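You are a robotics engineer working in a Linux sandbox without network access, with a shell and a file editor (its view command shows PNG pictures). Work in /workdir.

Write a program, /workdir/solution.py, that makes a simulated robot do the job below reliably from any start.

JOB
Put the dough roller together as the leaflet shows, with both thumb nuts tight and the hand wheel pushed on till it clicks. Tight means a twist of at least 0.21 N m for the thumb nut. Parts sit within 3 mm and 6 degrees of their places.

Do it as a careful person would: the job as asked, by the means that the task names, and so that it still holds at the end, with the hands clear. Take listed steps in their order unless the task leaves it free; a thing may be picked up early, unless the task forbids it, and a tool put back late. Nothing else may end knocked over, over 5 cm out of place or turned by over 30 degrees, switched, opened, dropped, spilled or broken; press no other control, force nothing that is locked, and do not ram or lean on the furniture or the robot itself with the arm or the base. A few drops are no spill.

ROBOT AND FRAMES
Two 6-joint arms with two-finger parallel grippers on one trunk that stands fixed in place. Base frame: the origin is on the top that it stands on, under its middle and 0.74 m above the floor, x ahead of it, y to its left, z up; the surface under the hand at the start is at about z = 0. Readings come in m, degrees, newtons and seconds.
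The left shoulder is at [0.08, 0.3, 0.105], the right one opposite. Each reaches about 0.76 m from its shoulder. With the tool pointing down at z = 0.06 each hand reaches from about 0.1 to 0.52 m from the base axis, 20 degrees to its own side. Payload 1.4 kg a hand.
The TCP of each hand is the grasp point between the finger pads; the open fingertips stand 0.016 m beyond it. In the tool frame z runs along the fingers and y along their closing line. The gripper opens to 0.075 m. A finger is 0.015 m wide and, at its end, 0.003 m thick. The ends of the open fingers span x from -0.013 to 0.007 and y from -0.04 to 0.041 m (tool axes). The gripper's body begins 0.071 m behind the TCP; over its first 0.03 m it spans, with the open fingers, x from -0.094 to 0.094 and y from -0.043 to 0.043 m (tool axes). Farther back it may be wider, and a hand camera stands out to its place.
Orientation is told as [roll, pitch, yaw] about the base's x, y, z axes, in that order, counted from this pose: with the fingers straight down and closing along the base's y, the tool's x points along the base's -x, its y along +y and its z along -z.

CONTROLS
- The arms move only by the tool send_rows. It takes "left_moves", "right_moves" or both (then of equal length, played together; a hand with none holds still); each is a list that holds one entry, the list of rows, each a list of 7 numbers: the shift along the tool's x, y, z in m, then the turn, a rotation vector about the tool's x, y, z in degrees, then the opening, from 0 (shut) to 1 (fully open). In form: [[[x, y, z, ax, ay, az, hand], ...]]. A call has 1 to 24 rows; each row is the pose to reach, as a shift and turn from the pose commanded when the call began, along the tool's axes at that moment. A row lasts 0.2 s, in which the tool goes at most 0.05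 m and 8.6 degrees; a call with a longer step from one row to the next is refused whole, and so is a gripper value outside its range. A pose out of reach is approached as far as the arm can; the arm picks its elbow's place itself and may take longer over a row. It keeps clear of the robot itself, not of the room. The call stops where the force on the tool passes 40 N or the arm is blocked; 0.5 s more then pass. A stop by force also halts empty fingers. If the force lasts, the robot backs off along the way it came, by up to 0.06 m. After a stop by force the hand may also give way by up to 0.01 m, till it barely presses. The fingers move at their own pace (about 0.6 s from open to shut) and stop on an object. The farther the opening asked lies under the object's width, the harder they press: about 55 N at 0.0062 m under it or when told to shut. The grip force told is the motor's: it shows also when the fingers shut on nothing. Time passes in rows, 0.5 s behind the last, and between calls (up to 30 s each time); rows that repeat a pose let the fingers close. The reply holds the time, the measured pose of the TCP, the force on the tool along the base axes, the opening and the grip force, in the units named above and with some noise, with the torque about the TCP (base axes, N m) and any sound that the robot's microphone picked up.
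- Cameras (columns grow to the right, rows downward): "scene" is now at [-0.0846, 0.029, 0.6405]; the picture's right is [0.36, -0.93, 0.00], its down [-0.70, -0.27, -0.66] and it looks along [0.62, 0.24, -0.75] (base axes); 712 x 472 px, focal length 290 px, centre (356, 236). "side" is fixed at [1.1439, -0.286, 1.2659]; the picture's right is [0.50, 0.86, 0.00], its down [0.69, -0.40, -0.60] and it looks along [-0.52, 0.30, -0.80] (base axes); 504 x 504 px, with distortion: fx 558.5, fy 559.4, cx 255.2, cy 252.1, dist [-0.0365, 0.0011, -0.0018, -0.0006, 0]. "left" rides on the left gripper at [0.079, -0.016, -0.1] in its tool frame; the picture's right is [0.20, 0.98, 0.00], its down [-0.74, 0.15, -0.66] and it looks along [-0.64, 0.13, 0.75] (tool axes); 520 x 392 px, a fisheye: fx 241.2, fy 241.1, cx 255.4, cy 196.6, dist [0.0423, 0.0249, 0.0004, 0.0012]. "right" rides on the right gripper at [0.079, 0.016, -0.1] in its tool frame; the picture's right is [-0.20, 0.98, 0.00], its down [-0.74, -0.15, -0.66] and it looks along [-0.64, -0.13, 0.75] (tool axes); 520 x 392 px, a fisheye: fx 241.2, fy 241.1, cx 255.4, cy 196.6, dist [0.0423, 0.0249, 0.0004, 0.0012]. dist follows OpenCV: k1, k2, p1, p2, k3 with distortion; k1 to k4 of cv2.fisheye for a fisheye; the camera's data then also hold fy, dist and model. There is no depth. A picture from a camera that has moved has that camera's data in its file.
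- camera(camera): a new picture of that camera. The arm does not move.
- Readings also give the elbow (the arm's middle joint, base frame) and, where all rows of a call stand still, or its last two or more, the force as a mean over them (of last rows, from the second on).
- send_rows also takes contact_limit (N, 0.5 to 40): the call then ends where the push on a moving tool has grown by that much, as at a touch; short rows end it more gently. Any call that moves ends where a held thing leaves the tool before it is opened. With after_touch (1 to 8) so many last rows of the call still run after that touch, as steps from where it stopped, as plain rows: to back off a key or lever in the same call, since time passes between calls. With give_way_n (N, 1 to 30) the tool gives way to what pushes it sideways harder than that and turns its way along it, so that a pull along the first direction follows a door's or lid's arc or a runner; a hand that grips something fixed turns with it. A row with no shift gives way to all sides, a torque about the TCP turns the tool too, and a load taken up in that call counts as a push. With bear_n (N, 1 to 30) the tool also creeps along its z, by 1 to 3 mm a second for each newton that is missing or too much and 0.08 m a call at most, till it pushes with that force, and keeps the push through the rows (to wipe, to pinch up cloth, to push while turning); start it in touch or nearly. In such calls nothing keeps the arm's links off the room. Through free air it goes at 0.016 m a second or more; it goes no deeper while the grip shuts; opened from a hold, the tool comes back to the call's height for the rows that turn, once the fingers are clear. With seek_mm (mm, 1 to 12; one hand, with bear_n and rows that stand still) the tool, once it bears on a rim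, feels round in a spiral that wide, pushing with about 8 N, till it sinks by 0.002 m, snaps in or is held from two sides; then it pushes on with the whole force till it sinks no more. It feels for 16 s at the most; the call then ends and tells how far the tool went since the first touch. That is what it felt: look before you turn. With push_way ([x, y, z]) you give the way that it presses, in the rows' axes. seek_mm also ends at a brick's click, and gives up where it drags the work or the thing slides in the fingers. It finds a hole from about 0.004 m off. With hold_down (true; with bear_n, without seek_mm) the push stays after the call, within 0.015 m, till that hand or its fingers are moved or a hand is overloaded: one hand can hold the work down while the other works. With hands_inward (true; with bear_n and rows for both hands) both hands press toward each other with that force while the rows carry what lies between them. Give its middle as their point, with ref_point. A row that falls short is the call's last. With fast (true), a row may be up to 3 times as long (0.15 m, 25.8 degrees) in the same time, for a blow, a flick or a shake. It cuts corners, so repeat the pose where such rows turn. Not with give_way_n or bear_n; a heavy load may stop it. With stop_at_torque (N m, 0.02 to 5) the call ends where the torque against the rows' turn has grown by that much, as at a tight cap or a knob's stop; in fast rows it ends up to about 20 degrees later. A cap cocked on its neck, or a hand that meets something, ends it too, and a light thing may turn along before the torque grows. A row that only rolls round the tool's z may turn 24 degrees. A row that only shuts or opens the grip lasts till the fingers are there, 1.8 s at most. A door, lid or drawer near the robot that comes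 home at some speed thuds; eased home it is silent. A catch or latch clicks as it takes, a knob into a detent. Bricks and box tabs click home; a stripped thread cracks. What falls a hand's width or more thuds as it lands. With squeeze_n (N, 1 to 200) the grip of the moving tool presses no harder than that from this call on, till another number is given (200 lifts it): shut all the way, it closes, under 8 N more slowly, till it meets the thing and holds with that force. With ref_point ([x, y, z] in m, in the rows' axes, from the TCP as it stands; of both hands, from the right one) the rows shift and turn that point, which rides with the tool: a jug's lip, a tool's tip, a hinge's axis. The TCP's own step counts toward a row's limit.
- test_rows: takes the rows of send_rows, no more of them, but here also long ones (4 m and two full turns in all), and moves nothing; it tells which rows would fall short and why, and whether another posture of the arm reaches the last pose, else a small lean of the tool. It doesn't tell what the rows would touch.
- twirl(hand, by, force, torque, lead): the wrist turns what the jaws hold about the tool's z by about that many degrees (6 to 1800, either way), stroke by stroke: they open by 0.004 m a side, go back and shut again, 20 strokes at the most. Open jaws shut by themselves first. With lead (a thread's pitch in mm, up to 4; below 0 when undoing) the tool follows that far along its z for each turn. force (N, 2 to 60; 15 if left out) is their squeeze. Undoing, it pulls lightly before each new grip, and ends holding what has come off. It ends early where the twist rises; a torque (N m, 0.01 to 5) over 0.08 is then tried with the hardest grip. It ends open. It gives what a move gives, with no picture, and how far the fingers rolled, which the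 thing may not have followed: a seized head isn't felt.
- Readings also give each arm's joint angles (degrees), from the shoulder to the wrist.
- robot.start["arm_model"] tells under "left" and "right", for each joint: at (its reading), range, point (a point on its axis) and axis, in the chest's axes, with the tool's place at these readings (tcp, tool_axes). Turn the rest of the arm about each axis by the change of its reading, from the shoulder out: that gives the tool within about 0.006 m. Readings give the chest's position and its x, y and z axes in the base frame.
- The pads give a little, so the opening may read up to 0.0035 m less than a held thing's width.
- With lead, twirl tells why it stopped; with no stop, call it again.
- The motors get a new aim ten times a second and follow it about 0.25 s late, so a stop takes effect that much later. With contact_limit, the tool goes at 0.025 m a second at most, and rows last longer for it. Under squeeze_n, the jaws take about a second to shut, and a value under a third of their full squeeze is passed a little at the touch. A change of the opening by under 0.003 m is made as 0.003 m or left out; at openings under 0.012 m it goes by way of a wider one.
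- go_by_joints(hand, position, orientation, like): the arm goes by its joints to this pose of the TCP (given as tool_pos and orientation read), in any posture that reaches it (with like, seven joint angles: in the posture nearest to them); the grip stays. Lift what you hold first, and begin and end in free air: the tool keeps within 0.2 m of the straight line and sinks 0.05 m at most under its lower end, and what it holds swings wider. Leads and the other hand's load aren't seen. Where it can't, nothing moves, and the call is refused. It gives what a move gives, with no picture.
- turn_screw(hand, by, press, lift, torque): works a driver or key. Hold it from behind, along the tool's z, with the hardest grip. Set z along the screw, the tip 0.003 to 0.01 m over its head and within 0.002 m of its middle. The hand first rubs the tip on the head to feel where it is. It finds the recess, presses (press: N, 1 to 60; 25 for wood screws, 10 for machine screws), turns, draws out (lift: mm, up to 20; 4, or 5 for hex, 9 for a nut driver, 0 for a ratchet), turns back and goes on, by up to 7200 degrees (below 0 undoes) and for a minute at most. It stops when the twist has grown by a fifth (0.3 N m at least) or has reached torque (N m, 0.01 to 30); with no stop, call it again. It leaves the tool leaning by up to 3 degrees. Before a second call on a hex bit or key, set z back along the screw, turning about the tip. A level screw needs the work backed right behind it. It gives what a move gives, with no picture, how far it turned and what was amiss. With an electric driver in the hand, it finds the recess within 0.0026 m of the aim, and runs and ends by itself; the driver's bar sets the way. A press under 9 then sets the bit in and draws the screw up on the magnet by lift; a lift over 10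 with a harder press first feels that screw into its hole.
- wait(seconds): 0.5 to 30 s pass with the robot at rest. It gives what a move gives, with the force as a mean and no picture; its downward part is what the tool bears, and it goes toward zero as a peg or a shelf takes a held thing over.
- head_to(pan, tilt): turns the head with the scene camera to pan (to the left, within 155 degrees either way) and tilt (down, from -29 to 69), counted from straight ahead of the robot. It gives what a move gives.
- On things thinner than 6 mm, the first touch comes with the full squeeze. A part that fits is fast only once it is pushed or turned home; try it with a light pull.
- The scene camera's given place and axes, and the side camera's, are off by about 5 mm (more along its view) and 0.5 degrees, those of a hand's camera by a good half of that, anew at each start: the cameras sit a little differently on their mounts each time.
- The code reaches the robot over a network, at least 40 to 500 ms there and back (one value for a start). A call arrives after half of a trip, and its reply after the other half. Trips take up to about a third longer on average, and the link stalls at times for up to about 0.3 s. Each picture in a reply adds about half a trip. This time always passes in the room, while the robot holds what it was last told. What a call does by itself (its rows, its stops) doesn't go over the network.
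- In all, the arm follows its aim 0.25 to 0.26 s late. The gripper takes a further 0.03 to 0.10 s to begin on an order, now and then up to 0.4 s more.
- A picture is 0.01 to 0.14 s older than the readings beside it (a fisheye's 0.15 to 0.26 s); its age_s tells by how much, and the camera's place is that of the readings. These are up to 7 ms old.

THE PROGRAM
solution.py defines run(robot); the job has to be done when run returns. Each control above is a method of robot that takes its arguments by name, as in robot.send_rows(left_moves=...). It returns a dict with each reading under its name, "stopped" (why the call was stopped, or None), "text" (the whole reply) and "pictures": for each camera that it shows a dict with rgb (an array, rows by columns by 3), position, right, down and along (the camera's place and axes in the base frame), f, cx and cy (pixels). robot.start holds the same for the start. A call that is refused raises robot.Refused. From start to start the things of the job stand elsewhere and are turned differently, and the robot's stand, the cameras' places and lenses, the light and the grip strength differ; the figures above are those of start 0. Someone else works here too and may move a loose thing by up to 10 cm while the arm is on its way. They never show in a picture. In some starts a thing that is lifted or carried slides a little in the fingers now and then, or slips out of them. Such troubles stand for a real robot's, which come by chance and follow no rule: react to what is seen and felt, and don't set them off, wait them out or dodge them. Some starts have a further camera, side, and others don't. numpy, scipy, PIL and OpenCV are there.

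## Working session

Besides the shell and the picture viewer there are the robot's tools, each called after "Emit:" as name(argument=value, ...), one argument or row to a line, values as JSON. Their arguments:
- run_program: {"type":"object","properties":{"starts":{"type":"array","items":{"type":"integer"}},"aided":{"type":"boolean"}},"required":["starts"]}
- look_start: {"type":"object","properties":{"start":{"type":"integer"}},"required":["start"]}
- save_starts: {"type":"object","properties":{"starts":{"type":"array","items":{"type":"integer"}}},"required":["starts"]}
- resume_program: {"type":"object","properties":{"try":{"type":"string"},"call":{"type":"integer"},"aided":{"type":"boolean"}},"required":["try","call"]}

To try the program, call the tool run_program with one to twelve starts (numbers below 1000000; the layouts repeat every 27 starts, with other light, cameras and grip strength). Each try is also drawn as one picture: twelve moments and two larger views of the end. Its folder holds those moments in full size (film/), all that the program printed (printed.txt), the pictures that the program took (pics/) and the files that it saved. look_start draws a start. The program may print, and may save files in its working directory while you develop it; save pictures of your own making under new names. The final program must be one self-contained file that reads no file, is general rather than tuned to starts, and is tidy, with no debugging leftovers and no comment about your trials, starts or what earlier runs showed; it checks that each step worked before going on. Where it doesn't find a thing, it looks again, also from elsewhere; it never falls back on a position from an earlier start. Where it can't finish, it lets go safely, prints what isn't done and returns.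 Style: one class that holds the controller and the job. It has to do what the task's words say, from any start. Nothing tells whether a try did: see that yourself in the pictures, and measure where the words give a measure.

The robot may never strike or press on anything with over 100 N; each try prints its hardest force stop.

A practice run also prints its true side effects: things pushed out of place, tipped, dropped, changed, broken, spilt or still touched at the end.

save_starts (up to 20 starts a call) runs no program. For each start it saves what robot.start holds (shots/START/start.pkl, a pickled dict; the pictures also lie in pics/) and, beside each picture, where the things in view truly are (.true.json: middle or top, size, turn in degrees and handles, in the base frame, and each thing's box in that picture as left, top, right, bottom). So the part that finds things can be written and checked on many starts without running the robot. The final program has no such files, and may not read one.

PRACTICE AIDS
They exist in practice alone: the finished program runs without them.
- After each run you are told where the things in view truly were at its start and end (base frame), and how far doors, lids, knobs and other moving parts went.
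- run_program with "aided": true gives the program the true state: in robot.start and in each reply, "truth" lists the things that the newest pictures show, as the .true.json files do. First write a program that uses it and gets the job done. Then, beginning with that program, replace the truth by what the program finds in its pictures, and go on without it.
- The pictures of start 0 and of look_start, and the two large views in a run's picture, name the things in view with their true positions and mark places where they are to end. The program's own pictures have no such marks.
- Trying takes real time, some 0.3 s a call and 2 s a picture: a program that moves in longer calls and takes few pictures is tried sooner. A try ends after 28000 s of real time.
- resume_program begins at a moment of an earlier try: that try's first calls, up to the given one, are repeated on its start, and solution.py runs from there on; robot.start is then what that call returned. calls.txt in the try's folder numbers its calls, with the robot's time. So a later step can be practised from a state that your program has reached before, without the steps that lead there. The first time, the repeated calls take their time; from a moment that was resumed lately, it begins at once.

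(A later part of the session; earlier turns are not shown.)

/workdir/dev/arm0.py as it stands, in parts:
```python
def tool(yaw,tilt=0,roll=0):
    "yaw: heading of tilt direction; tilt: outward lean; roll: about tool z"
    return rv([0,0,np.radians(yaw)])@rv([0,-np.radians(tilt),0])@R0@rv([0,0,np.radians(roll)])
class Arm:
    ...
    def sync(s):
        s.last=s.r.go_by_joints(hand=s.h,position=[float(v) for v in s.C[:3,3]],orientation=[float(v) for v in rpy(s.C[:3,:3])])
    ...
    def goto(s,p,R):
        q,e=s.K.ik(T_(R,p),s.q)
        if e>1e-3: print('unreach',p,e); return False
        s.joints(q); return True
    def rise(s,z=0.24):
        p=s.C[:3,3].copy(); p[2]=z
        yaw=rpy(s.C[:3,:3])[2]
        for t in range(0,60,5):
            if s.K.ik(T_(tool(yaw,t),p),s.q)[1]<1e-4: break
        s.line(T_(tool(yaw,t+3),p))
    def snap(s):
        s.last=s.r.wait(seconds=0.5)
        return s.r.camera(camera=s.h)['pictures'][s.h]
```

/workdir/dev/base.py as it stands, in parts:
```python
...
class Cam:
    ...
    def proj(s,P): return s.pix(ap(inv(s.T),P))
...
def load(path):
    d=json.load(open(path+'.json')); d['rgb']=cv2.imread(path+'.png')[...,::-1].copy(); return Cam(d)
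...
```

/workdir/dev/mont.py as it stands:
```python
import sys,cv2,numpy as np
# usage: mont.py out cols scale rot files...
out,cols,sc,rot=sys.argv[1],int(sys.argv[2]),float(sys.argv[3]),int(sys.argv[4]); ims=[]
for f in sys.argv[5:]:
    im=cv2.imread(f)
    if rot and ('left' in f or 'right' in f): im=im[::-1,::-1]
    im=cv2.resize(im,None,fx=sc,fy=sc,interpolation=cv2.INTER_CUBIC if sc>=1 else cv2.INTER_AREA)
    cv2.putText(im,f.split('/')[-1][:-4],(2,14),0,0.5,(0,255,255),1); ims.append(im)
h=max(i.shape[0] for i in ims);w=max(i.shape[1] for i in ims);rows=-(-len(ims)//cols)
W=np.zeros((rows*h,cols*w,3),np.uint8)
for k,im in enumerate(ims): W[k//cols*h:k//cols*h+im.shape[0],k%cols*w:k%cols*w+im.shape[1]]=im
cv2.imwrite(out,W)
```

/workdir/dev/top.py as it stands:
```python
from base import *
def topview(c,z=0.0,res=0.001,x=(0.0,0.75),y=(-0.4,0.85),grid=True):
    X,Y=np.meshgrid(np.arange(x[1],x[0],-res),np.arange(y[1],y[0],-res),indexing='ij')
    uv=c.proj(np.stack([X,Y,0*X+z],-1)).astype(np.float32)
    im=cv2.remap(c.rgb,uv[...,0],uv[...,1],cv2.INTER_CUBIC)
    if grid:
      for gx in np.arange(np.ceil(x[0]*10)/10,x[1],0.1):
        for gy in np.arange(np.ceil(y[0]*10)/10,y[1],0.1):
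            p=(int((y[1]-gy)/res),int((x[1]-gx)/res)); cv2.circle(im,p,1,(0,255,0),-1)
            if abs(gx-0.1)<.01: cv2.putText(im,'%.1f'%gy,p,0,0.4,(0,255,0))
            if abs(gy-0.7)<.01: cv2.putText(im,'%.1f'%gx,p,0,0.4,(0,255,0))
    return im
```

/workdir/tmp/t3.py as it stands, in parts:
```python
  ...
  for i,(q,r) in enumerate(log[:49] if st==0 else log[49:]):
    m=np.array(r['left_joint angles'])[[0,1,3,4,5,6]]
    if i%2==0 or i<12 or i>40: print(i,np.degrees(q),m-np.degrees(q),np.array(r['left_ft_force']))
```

View /workdir/tmp/a.png

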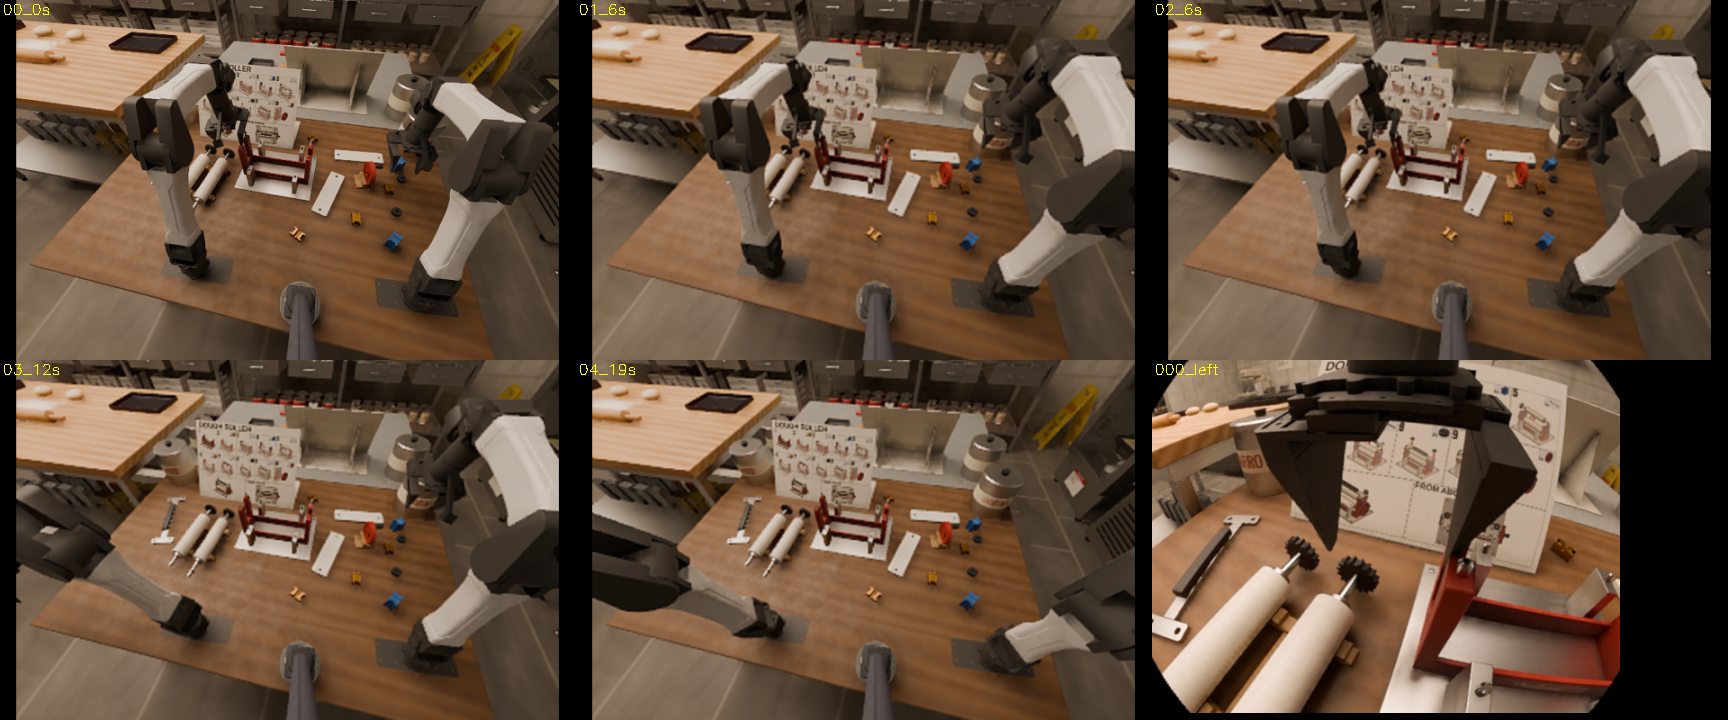

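```bash
cd /workdir; cat > tmp/t4.py <<'EOF'
import sys,glob; sys.path.insert(0,'dev')
from top import *
ims=[]
for st in range(27):
    d=glob.glob(f'runs/00[789]_start{st}/pics')[0]
    f=sorted(glob.glob(d+'/*scene.png'))
    a=topview(load(f[1][:-4]),res=0.0023,x=(0.0,0.78),y=(-0.38,0.83),grid=False).copy()
    for cy,col in ((0.3,(0,255,0)),(-0.3,(0,255,255))):
        cv2.circle(a,(int((0.83-cy)/0.0023),int((0.78-0.06)/0.0023)),int(0.45/0.0023),col,1)
    cv2.putText(a,str(st),(5,330),0,0.7,(255,255,0),2); ims.append(a)
h,w=ims[0].shape[:2]
for g,sub in enumerate((ims[:15],ims[15:])):
    W=np.zeros((4*h,4*w,3),np.uint8)
    for k,a in enumerate(sub): W[k//4*h:k//4*h+h,k%4*w:k%4*w+w]=a
    cv2.imwrite(f'tmp/lay{g}.png',W[...,::-1])
for st in range(27):
    d=pickle.load(open(f'shots/{st}/start.pkl','rb')); print(st,d['left_tool_pos'],d['left_orientation'],d['right_orientation'],d['left_joint angles'])
EOF
python3 tmp/t4.py
```

```text
0 [0.3962, 0.2917, 0.1186] [-1.2, 0.6, 0.2] [0.9, 0.7, -0.5] [0.7, 24.8, 0.0, 75.9, 79.9, 88.7, 0.9]
1 [0.399, 0.2924, 0.1153] [-0.9, -0.1, 0.2] [1.0, 0.2, 1.3] [0.7, 24.8, 0.0, 76.4, 78.7, 89.1, 1.0]
2 [0.3997, 0.2917, 0.1154] [-1.2, -0.2, 0.3] [1.0, 0.7, -0.5] [0.7, 24.8, 0.0, 76.4, 78.6, 88.8, 1.0]
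3 [0.4167, 0.286, 0.178] [-2.5, -13.2, 0.9] [1.1, 0.5, -0.5] [1.1, 17.8, 0.0, 70.8, 78.1, 87.9, 1.9]
4 [0.4001, 0.2917, 0.116] [-1.2, -0.2, 0.3] [0.7, 0.3, -0.2] [0.7, 24.9, 0.0, 76.1, 78.7, 88.8, 1.0]
5 [0.4003, 0.2927, 0.1232] [-1.2, -0.3, -0.6] [1.0, 0.0, -0.6] [0.6, 25.0, 0.0, 74.4, 80.3, 88.8, 0.1]
6 [0.4376, 0.2879, 0.1365] [-2.7, -11.3, 0.7] [1.0, 0.6, -0.6] [0.6, 23.0, 0.0, 73.4, 72.3, 87.6, 1.3]
7 [0.3979, 0.2929, 0.1149] [-0.9, 0.2, 0.3] [1.2, 0.2, -0.5] [0.6, 24.8, 0.0, 76.6, 78.8, 89.1, 0.9]
8 [0.4001, 0.2912, 0.1153] [-1.3, -0.4, 0.2] [1.3, 0.5, -0.3] [0.7, 24.7, 0.0, 76.5, 78.4, 88.7, 0.9]
9 [0.398, 0.2927, 0.1153] [-1.0, 0.2, 0.3] [1.1, 0.4, -0.7] [0.6, 24.8, 0.0, 76.6, 78.8, 89.0, 0.9]
10 [0.3082, 0.2926, 0.1199] [-1.2, -0.6, 0.3] [1.4, 0.5, -0.6] [0.8, 3.8, 0.0, 101.7, 73.8, 88.9, 1.1]
11 [0.398, 0.2915, 0.1074] [-1.2, 0.1, 0.3] [1.2, 0.2, -0.5] [0.7, 24.7, 0.0, 78.5, 76.9, 88.8, 1.1]
12 [0.3892, 0.2195, 0.1428] [-1.1, 0.2, -0.4] [1.1, 0.4, -0.5] [11.7, 25.2, 0.0, 69.6, 85.1, 88.9, 11.3]
13 [0.3988, 0.2929, 0.1154] [-1.0, -0.1, 0.5] [1.0, 0.6, -0.4] [0.6, 24.7, 0.0, 76.6, 78.6, 89.0, 1.0]
14 [0.3992, 0.2917, 0.1279] [-1.1, -0.1, 0.4] [1.2, -0.2, -0.7] [0.7, 25.1, 0.0, 73.3, 81.6, 88.9, 1.1]
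15 [0.4289, 0.2809, 0.1692] [-3.5, -14.4, 0.4] [0.9, 0.7, -0.5] [1.4, 19.1, 0.0, 71.4, 75.0, 87.0, 1.8]
16 [0.4004, 0.2917, 0.1157] [-1.2, -0.3, 0.5] [1.0, 0.6, -0.7] [0.7, 24.8, 0.0, 76.3, 78.5, 88.8, 1.1]
17 [0.3989, 0.2913, 0.1142] [-1.4, 0.1, 0.5] [1.2, 0.7, -0.2] [0.7, 24.9, 0.0, 76.5, 78.6, 88.6, 1.2]
18 [0.3078, 0.2923, 0.1397] [-1.1, -0.1, 0.3] [1.1, 0.4, -0.4] [0.8, 4.3, 0.0, 96.8, 78.8, 88.9, 1.1]
19 [0.3988, 0.2914, 0.1175] [-1.2, 0.0, 0.4] [1.1, 0.3, -0.2] [0.7, 24.9, 0.0, 75.9, 79.2, 88.8, 1.1]
20 [0.4003, 0.2924, 0.1086] [-1.1, -0.4, 0.6] [1.4, -1.2, -0.1] [0.6, 24.7, 0.0, 78.1, 76.8, 88.9, 1.1]
21 [0.3087, 0.2914, 0.1335] [-1.3, -0.3, 0.4] [1.0, 0.4, -0.3] [0.9, 4.1, 0.0, 98.4, 77.2, 88.7, 1.2]
22 [0.3897, 0.2195, 0.1249] [-0.9, 0.1, -0.4] [1.1, 0.4, -0.6] [11.8, 24.7, 0.0, 74.4, 80.7, 89.1, 11.4]
23 [0.3996, 0.297, 0.1146] [0.0, 0.0, 0.5] [1.4, 0.5, 1.4] [0.4, 24.9, 0.0, 76.4, 78.6, 90.0, 0.9]
24 [0.3134, 0.2736, 0.138] [0.2, 7.0, 25.0] [1.1, 0.4, 0.6] [0.0, 10.4, 0.0, 91.8, 84.2, 87.2, 24.8]
25 [0.3992, 0.2936, 0.1152] [-1.0, 0.0, 0.2] [1.3, 0.7, -0.5] [0.5, 24.9, 0.0, 76.3, 78.8, 89.0, 0.7]
26 [0.4, 0.2925, 0.1174] [-1.0, -0.2, 0.3] [1.0, 0.4, -0.5] [0.6, 24.9, 0.0, 75.8, 79.0, 89.0, 0.9]
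```

View /workdir/tmp/lay0.png

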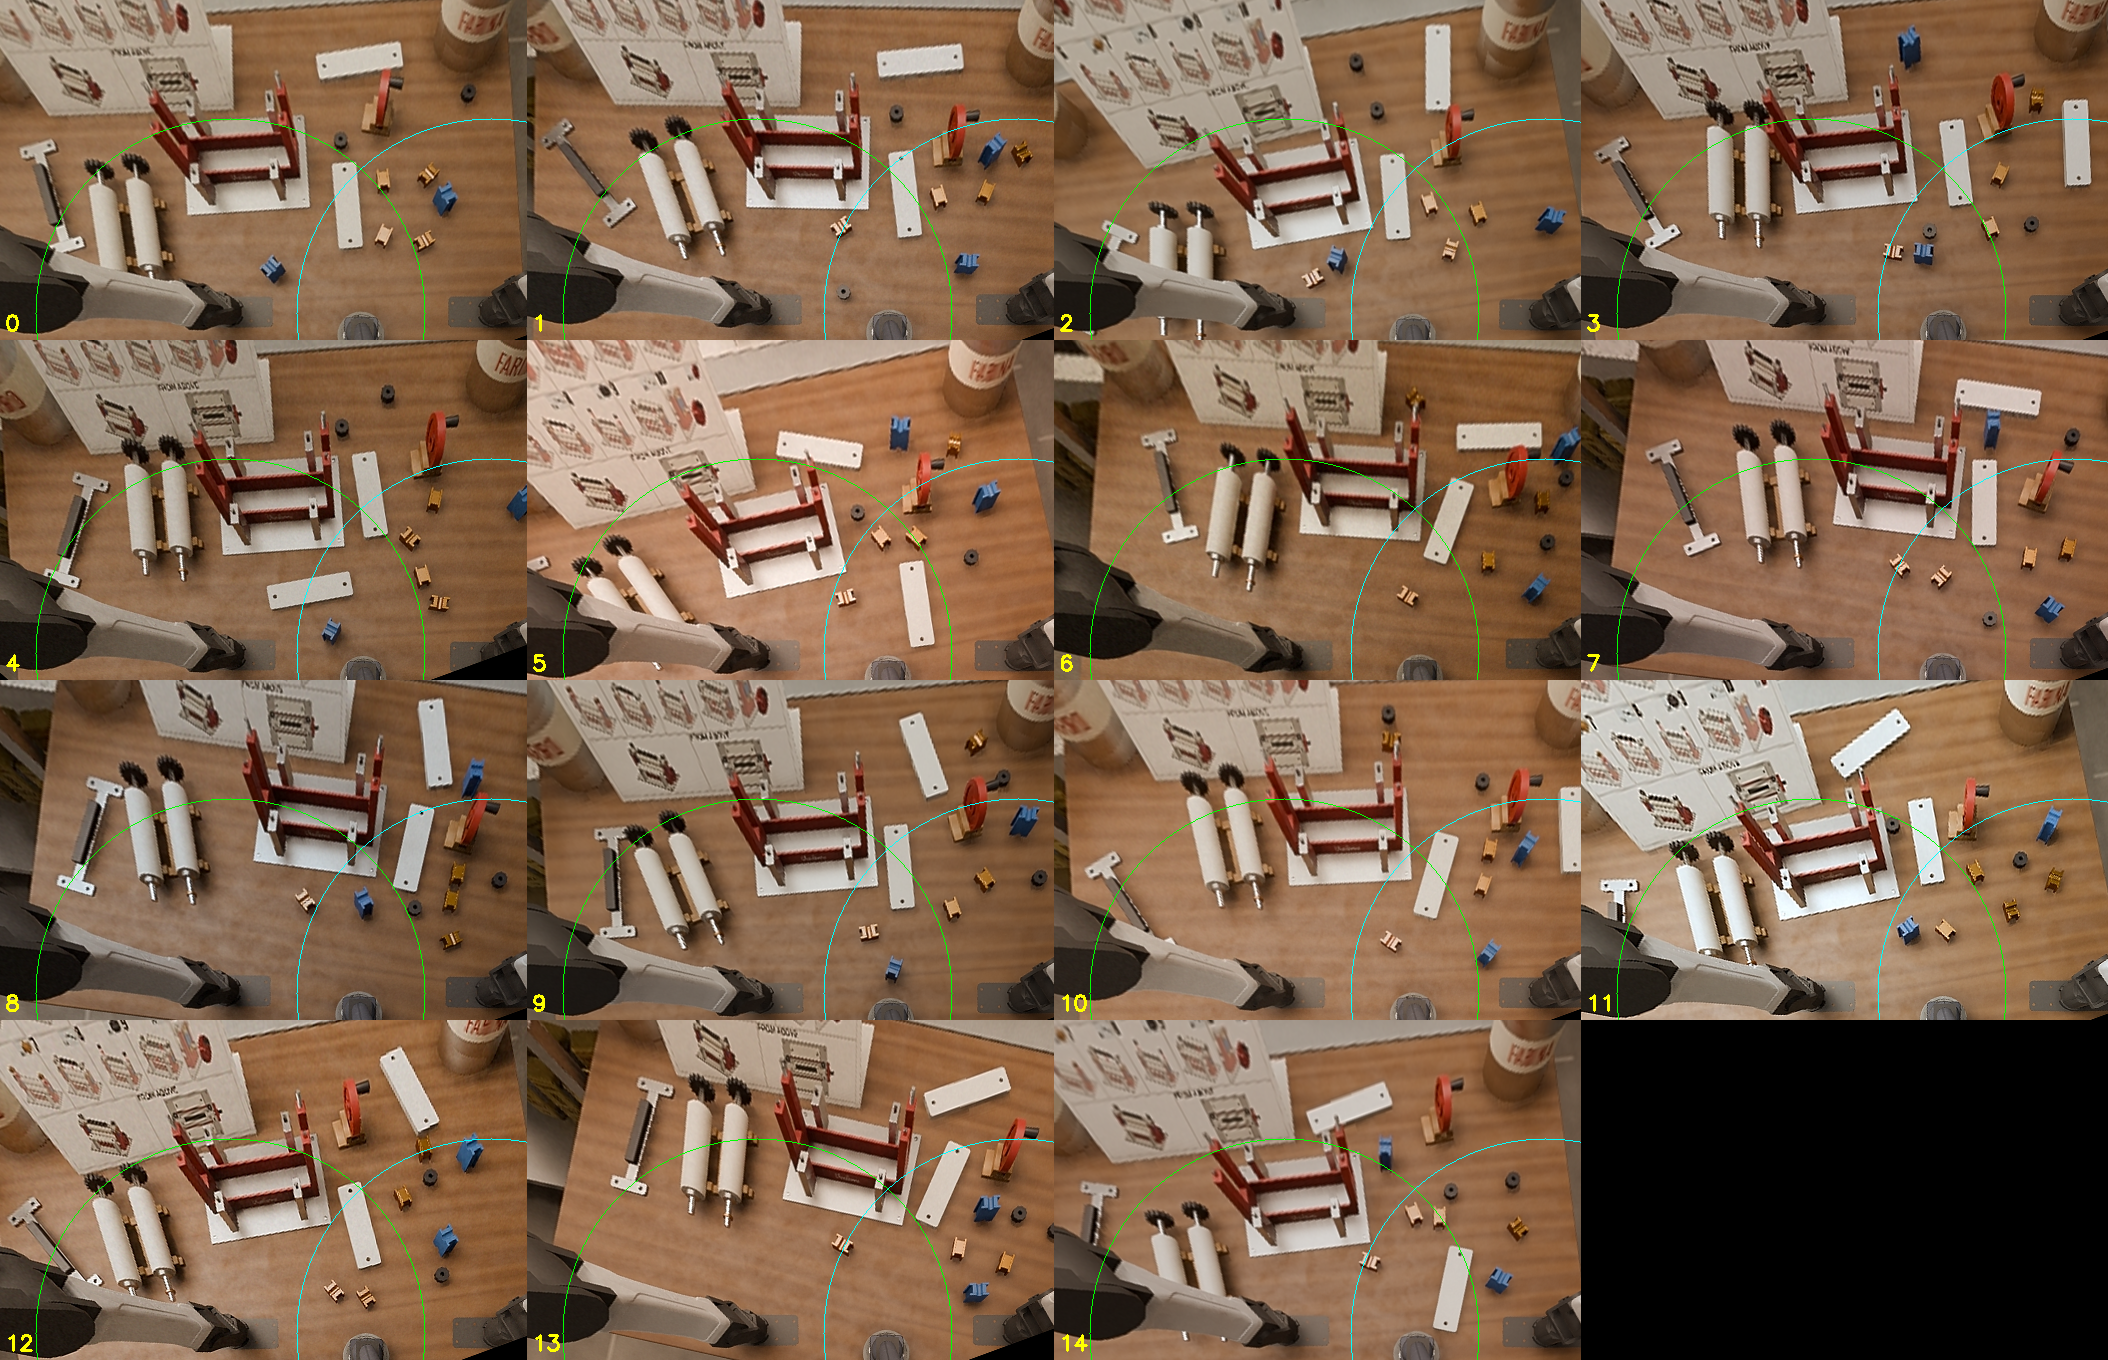

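View /workdir/tmp/lay1.png

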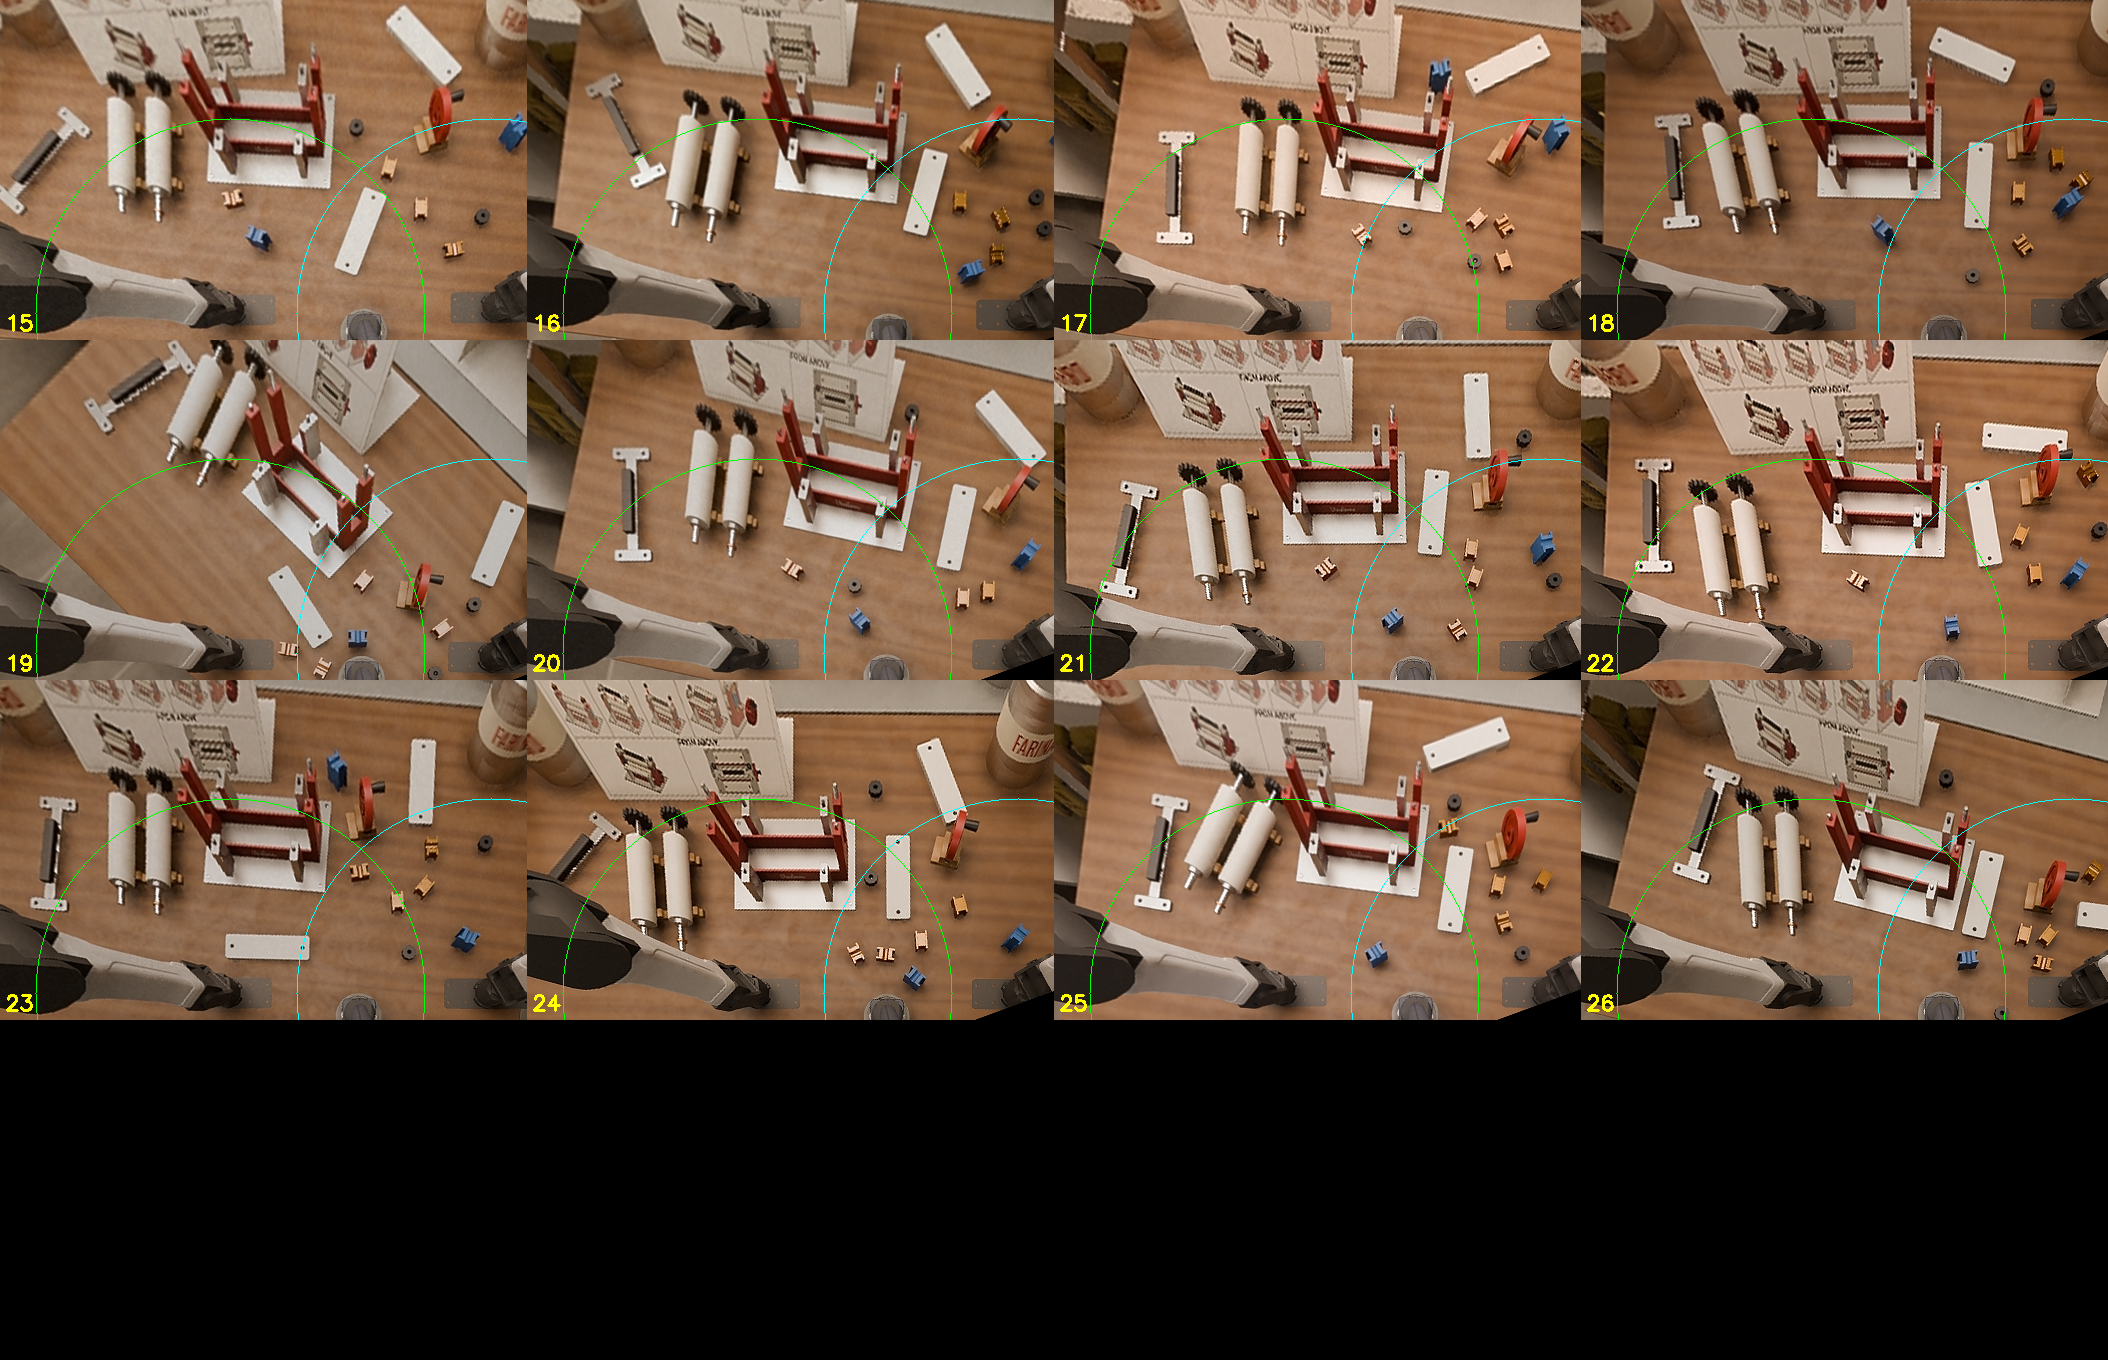

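```bash
cd /workdir
cat > dev/e3.py <<'EOF'
def run(robot):
    L=Arm(robot,'left');R=Arm(robot,'right')
    L.rise();L.sync();R.rise();R.sync()
    def view(A,P,yaw,tilt,z,back,g=1):
        Rm=tool(yaw,tilt); A.g=g
        p=np.array([P[0]+back*np.cos(np.radians(yaw)),P[1]+back*np.sin(np.radians(yaw)),z])
        if A.goto(p,Rm):
            A.snap(); print(A.h,len(seen),P,yaw,tilt); seen.append(1)
    seen=[]
    F=(0.40,0.265)
    for P,yaw,tilt,z,back in (((.33,.265),0,20,.22,0),((.36,.36),20,20,.21,0),((.36,.17),-25,20,.21,0),((.40,.36),0,20,.20,0),((.42,.36),40,25,.20,0),((.40,.26),0,15,.20,0),((.42,.17),0,20,.20,0),((.42,.17),-50,25,.20,0),((.46,.37),-10,30,.21,0),((.46,.17),10,30,.21,0),((.38,.28),-70,30,.21,0),((.36,.26),70,30,.21,0),((.28,.26),0,25,.21,0)):
        view(L,P,yaw,tilt,z,back,0)
    # rollers and bridge
    for P,yaw,tilt,z in (((.30,.52),40,10,.18),((.36,.52),20,20,.13),((.22,.52),30,10,.12),((.16,.54),70,10,.12),((.30,.54),90,20,.13),((.40,.54),70,25,.12),((.30,.76),70,30,.16),((.40,.74),50,30,.10),((.25,.76),80,30,.10),((.30,.80),90,35,.10),((.25,.45),30,10,.19),((.24,.22),-20,0,.17)):
        view(L,P,yaw,tilt,z,0,0)
    for yaw,tilt,z,back in ((-40,0,.085,.04),(-90,20,.085,.05),(-10,15,.085,.05)):
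        view(L,(.155,.20),yaw,tilt,z,back)
    view(L,(.25,.2),-20,10,.19,0)
    for P,yaw,tilt,z in (((.31,.06),-40,0,.12),((.38,.02),-40,25,.10),((.47,.03),-40,30,.06),((.50,.0),-50,35,.14),((.53,-.04),-60,45,.14)):
        view(L,P,yaw,tilt,z,0)
    view(L,(.3,.15),-30,20,.22,0); view(L,(.25,.4),30,20,.24,0)
    view(R,(.25,-.15),30,10,.17,0)
    for P in ((.225,-.147),(.235,-.052)):
        for yaw,tilt,z,back in ((40,0,.065,.03),(90,30,.07,.05),(20,30,.07,.05)):
            view(R,P,yaw,tilt,z,back)
    view(R,(.3,-.1),30,10,.15,0)
    for yaw,tilt,z,back in ((30,25,.14,.03),(80,45,.13,.03),(10,35,.14,.04)):
        view(R,(.51,-.04),yaw,tilt,z,back)
EOF
cat dev/base.py dev/arm0.py dev/e3.py > solution.py
```

```text
(no output)
```

Emit:
run_program(
  starts=[0],
)

```text
start 0: the program ran to its end; ended at 200 s after 140 calls; force stops 0; side effects: none; picture: runs/010_start0/film.png
truly, at the start (base frame, m): 
truly, at the end (base frame, m): 
left 0 (0.33, 0.265) 0 20
left 1 (0.36, 0.36) 20 20
left 2 (0.36, 0.17) -25 20
left 3 (0.4, 0.36) 0 20
left 4 (0.42, 0.36) 40 25
left 5 (0.4, 0.26) 0 15
left 6 (0.42, 0.17) 0 20
left 7 (0.42, 0.17) -50 25
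left 8 (0.46, 0.37) -10 30
left 9 (0.46, 0.17) 10 30
left 10 (0.38, 0.28) -70 30
unreach [0.36 0.26 0.21] 0.027287510327615973
left 11 (0.28, 0.26) 0 25
left 12 (0.3, 0.52) 40 10
left 13 (0.36, 0.52) 20 20
left 14 (0.22, 0.52) 30 10
left 15 (0.16, 0.54) 70 10
left 16 (0.3, 0.54) 90 20
left 17 (0.4, 0.54) 70 25
left 18 (0.3, 0.76) 70 30
left 19 (0.4, 0.74) 50 30
left 20 (0.25, 0.76) 80 30
left 21 (0.3, 0.8) 90 35
left 22 (0.25, 0.45) 30 10
left 23 (0.24, 0.22) -20 0
left 24 (0.155, 0.2) -40 0
left 25 (0.155, 0.2) -90 20
left 26 (0.155, 0.2) -10 15
left 27 (0.25, 0.2) -20 10
left 28 (0.31, 0.06) -40 0
left 29 (0.38, 0.02) -40 25
left 30 (0.47, 0.03) -40 30
left 31 (0.5, 0.0) -50 35
left 32 (0.53, -0.04) -60 45
left 33 (0.3, 0.15) -30 20
left 34 (0.25, 0.4) 30 20
right 35 (0.25, -0.15) 30 10
right 36 (0.225, -0.147) 40 0
right 37 (0.225, -0.147) 90 30
right 38 (0.225, -0.147) 20 30
right 39 (0.235, -0.052) 40 0
right 40 (0.235, -0.052) 90 30
right 41 (0.235, -0.052) 20 30
right 42 (0.3, -0.1) 30 10
unreach [ 0.53598076 -0.025       0.14      ] 0.02462192211636908
right 43 (0.51, -0.04) 80 45
right 44 (0.51, -0.04) 10 35
```

```bash
cd /workdir; ls runs/010_start0/pics/*.png | xargs -n1 basename | tr '\n' ' '; python3 dev/mont.py tmp/a.png 4 1 1 $(ls runs/010_start0/pics/*left.png | tail -n +2 | head -16)
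```

```text
000_left.png 000_right.png 000_scene.png 000_side.png 008_left.png 012_left.png 016_left.png 019_left.png 023_left.png 026_left.png 030_left.png 034_left.png 038_left.png 041_left.png 046_left.png 050_left.png 054_left.png 057_left.png 061_left.png 064_left.png 068_left.png 072_left.png 076_left.png 079_left.png 083_left.png 086_left.png 090_left.png 094_left.png 097_left.png 101_left.png 105_left.png 108_left.png 112_left.png 115_left.png 119_left.png 122_left.png 126_left.png 129_left.png 133_left.png 136_right.png 140_right.png 143_right.png 147_right.png 150_right.png 154_right.png 157_right.png 161_right.png 164_right.png 168_right.png 
```

View /workdir/tmp/a.png

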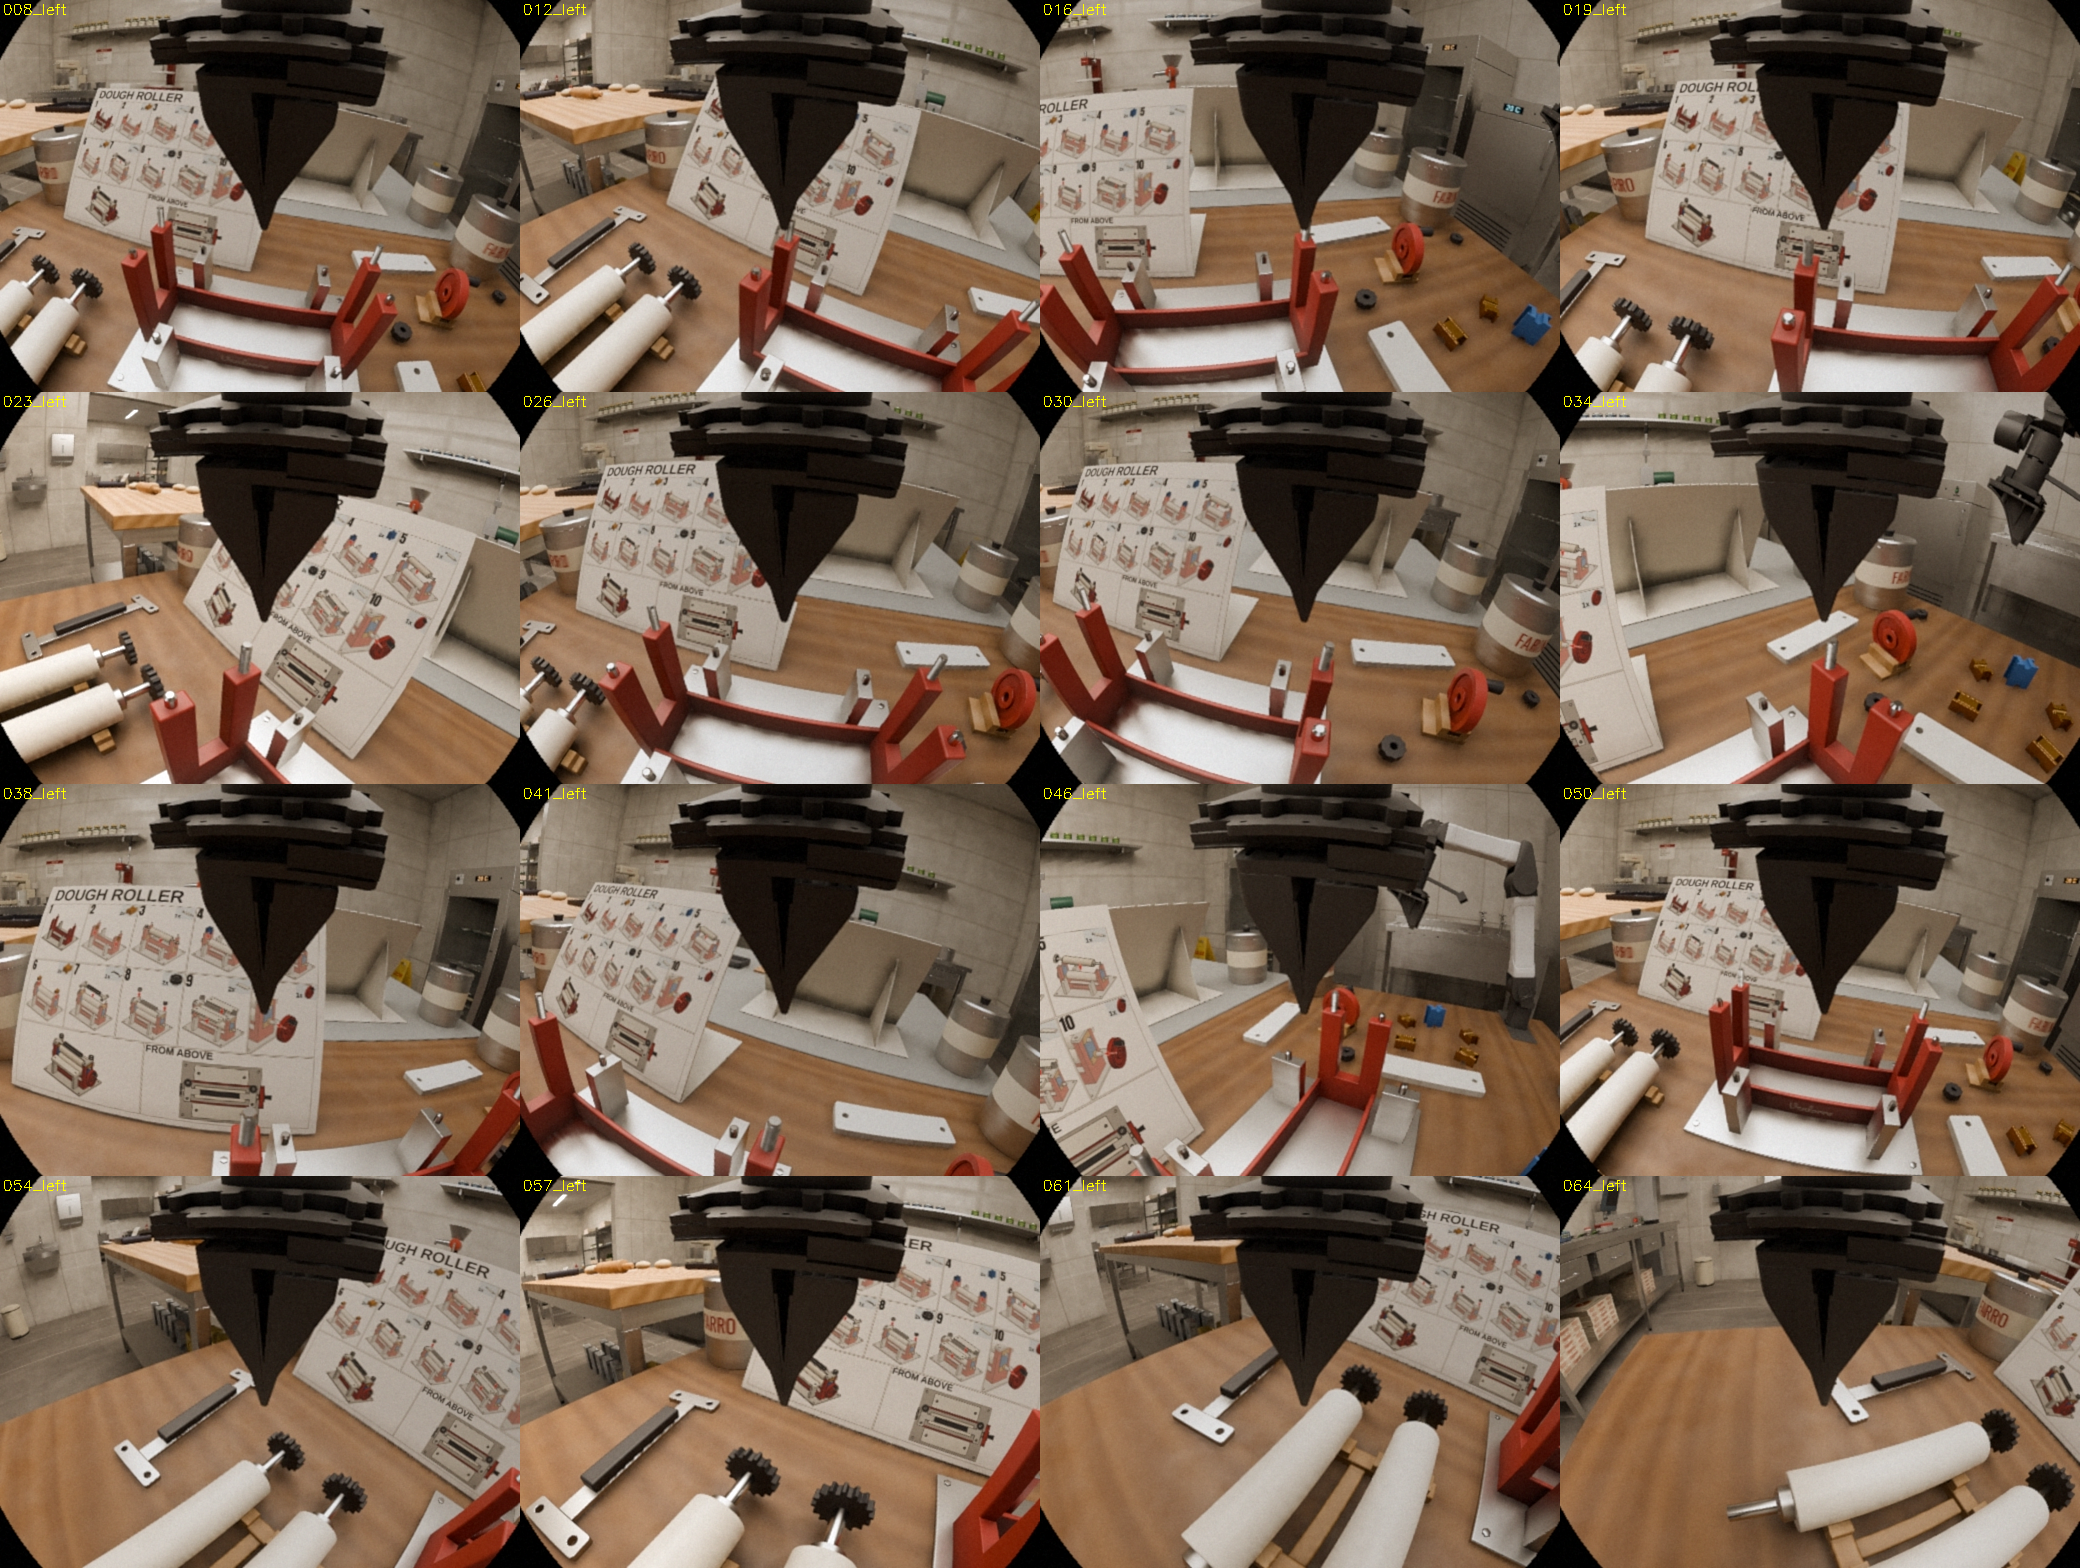

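```bash
cd /workdir; python3 dev/mont.py tmp/a.png 4 1 1 $(ls runs/010_start0/pics/*left.png | tail -n +18 | head -16); cat > dev/crop.py <<'EOF'
import sys; sys.path.insert(0,'/workdir/dev')
from base import *
def look(c,P,half=0.035,n=400,dT=None):
    "pinhole crop of camera c centred on world point P, upright"
    d=np.asarray(P)-c.T[:3,3];L=np.linalg.norm(d);d/=L
    r=np.cross(d,[0,0,1]);r/=np.linalg.norm(r);dn=np.cross(d,r)
    g=np.linspace(-half,half,n)
    X=np.asarray(P)+g[None,:,None]*r+g[:,None,None]*dn
    uv=c.proj(X).astype(np.float32)
    return cv2.remap(c.rgb,uv[...,0],uv[...,1],cv2.INTER_LANCZOS4)
def sheet(ims,cols,out,gamma=1):
    h=max(i.shape[0] for i in ims);w=max(i.shape[1] for i in ims);rows=-(-len(ims)//cols)
    W=np.zeros((rows*h,cols*w,3),np.uint8)
    for k,im in enumerate(ims): W[k//cols*h:k//cols*h+im.shape[0],k%cols*w:k%cols*w+im.shape[1]]=im
    cv2.imwrite(out,(255*(W[...,::-1]/255.)**gamma).astype(np.uint8))
EOF
python3 - <<'EOF'
import sys; sys.path.insert(0,'/workdir/dev')
from crop import *
D='runs/010_start0/pics/'
ims=[]
for ns,P in ((('097_left','101_left','105_left'),(.157,.2,.025)),(('140_right','143_right','147_right'),(.225,-.147,.01)),(('150_right','154_right','157_right'),(.235,-.052,.01)),(('119_left','122_left','115_left'),(.45,.046,.01))):
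    for n in ns: ims.append(look(load(D+n),P,0.055,500))
sheet(ims,4,'tmp/b.png',0.7)
EOF
```

```text
(no output)
```

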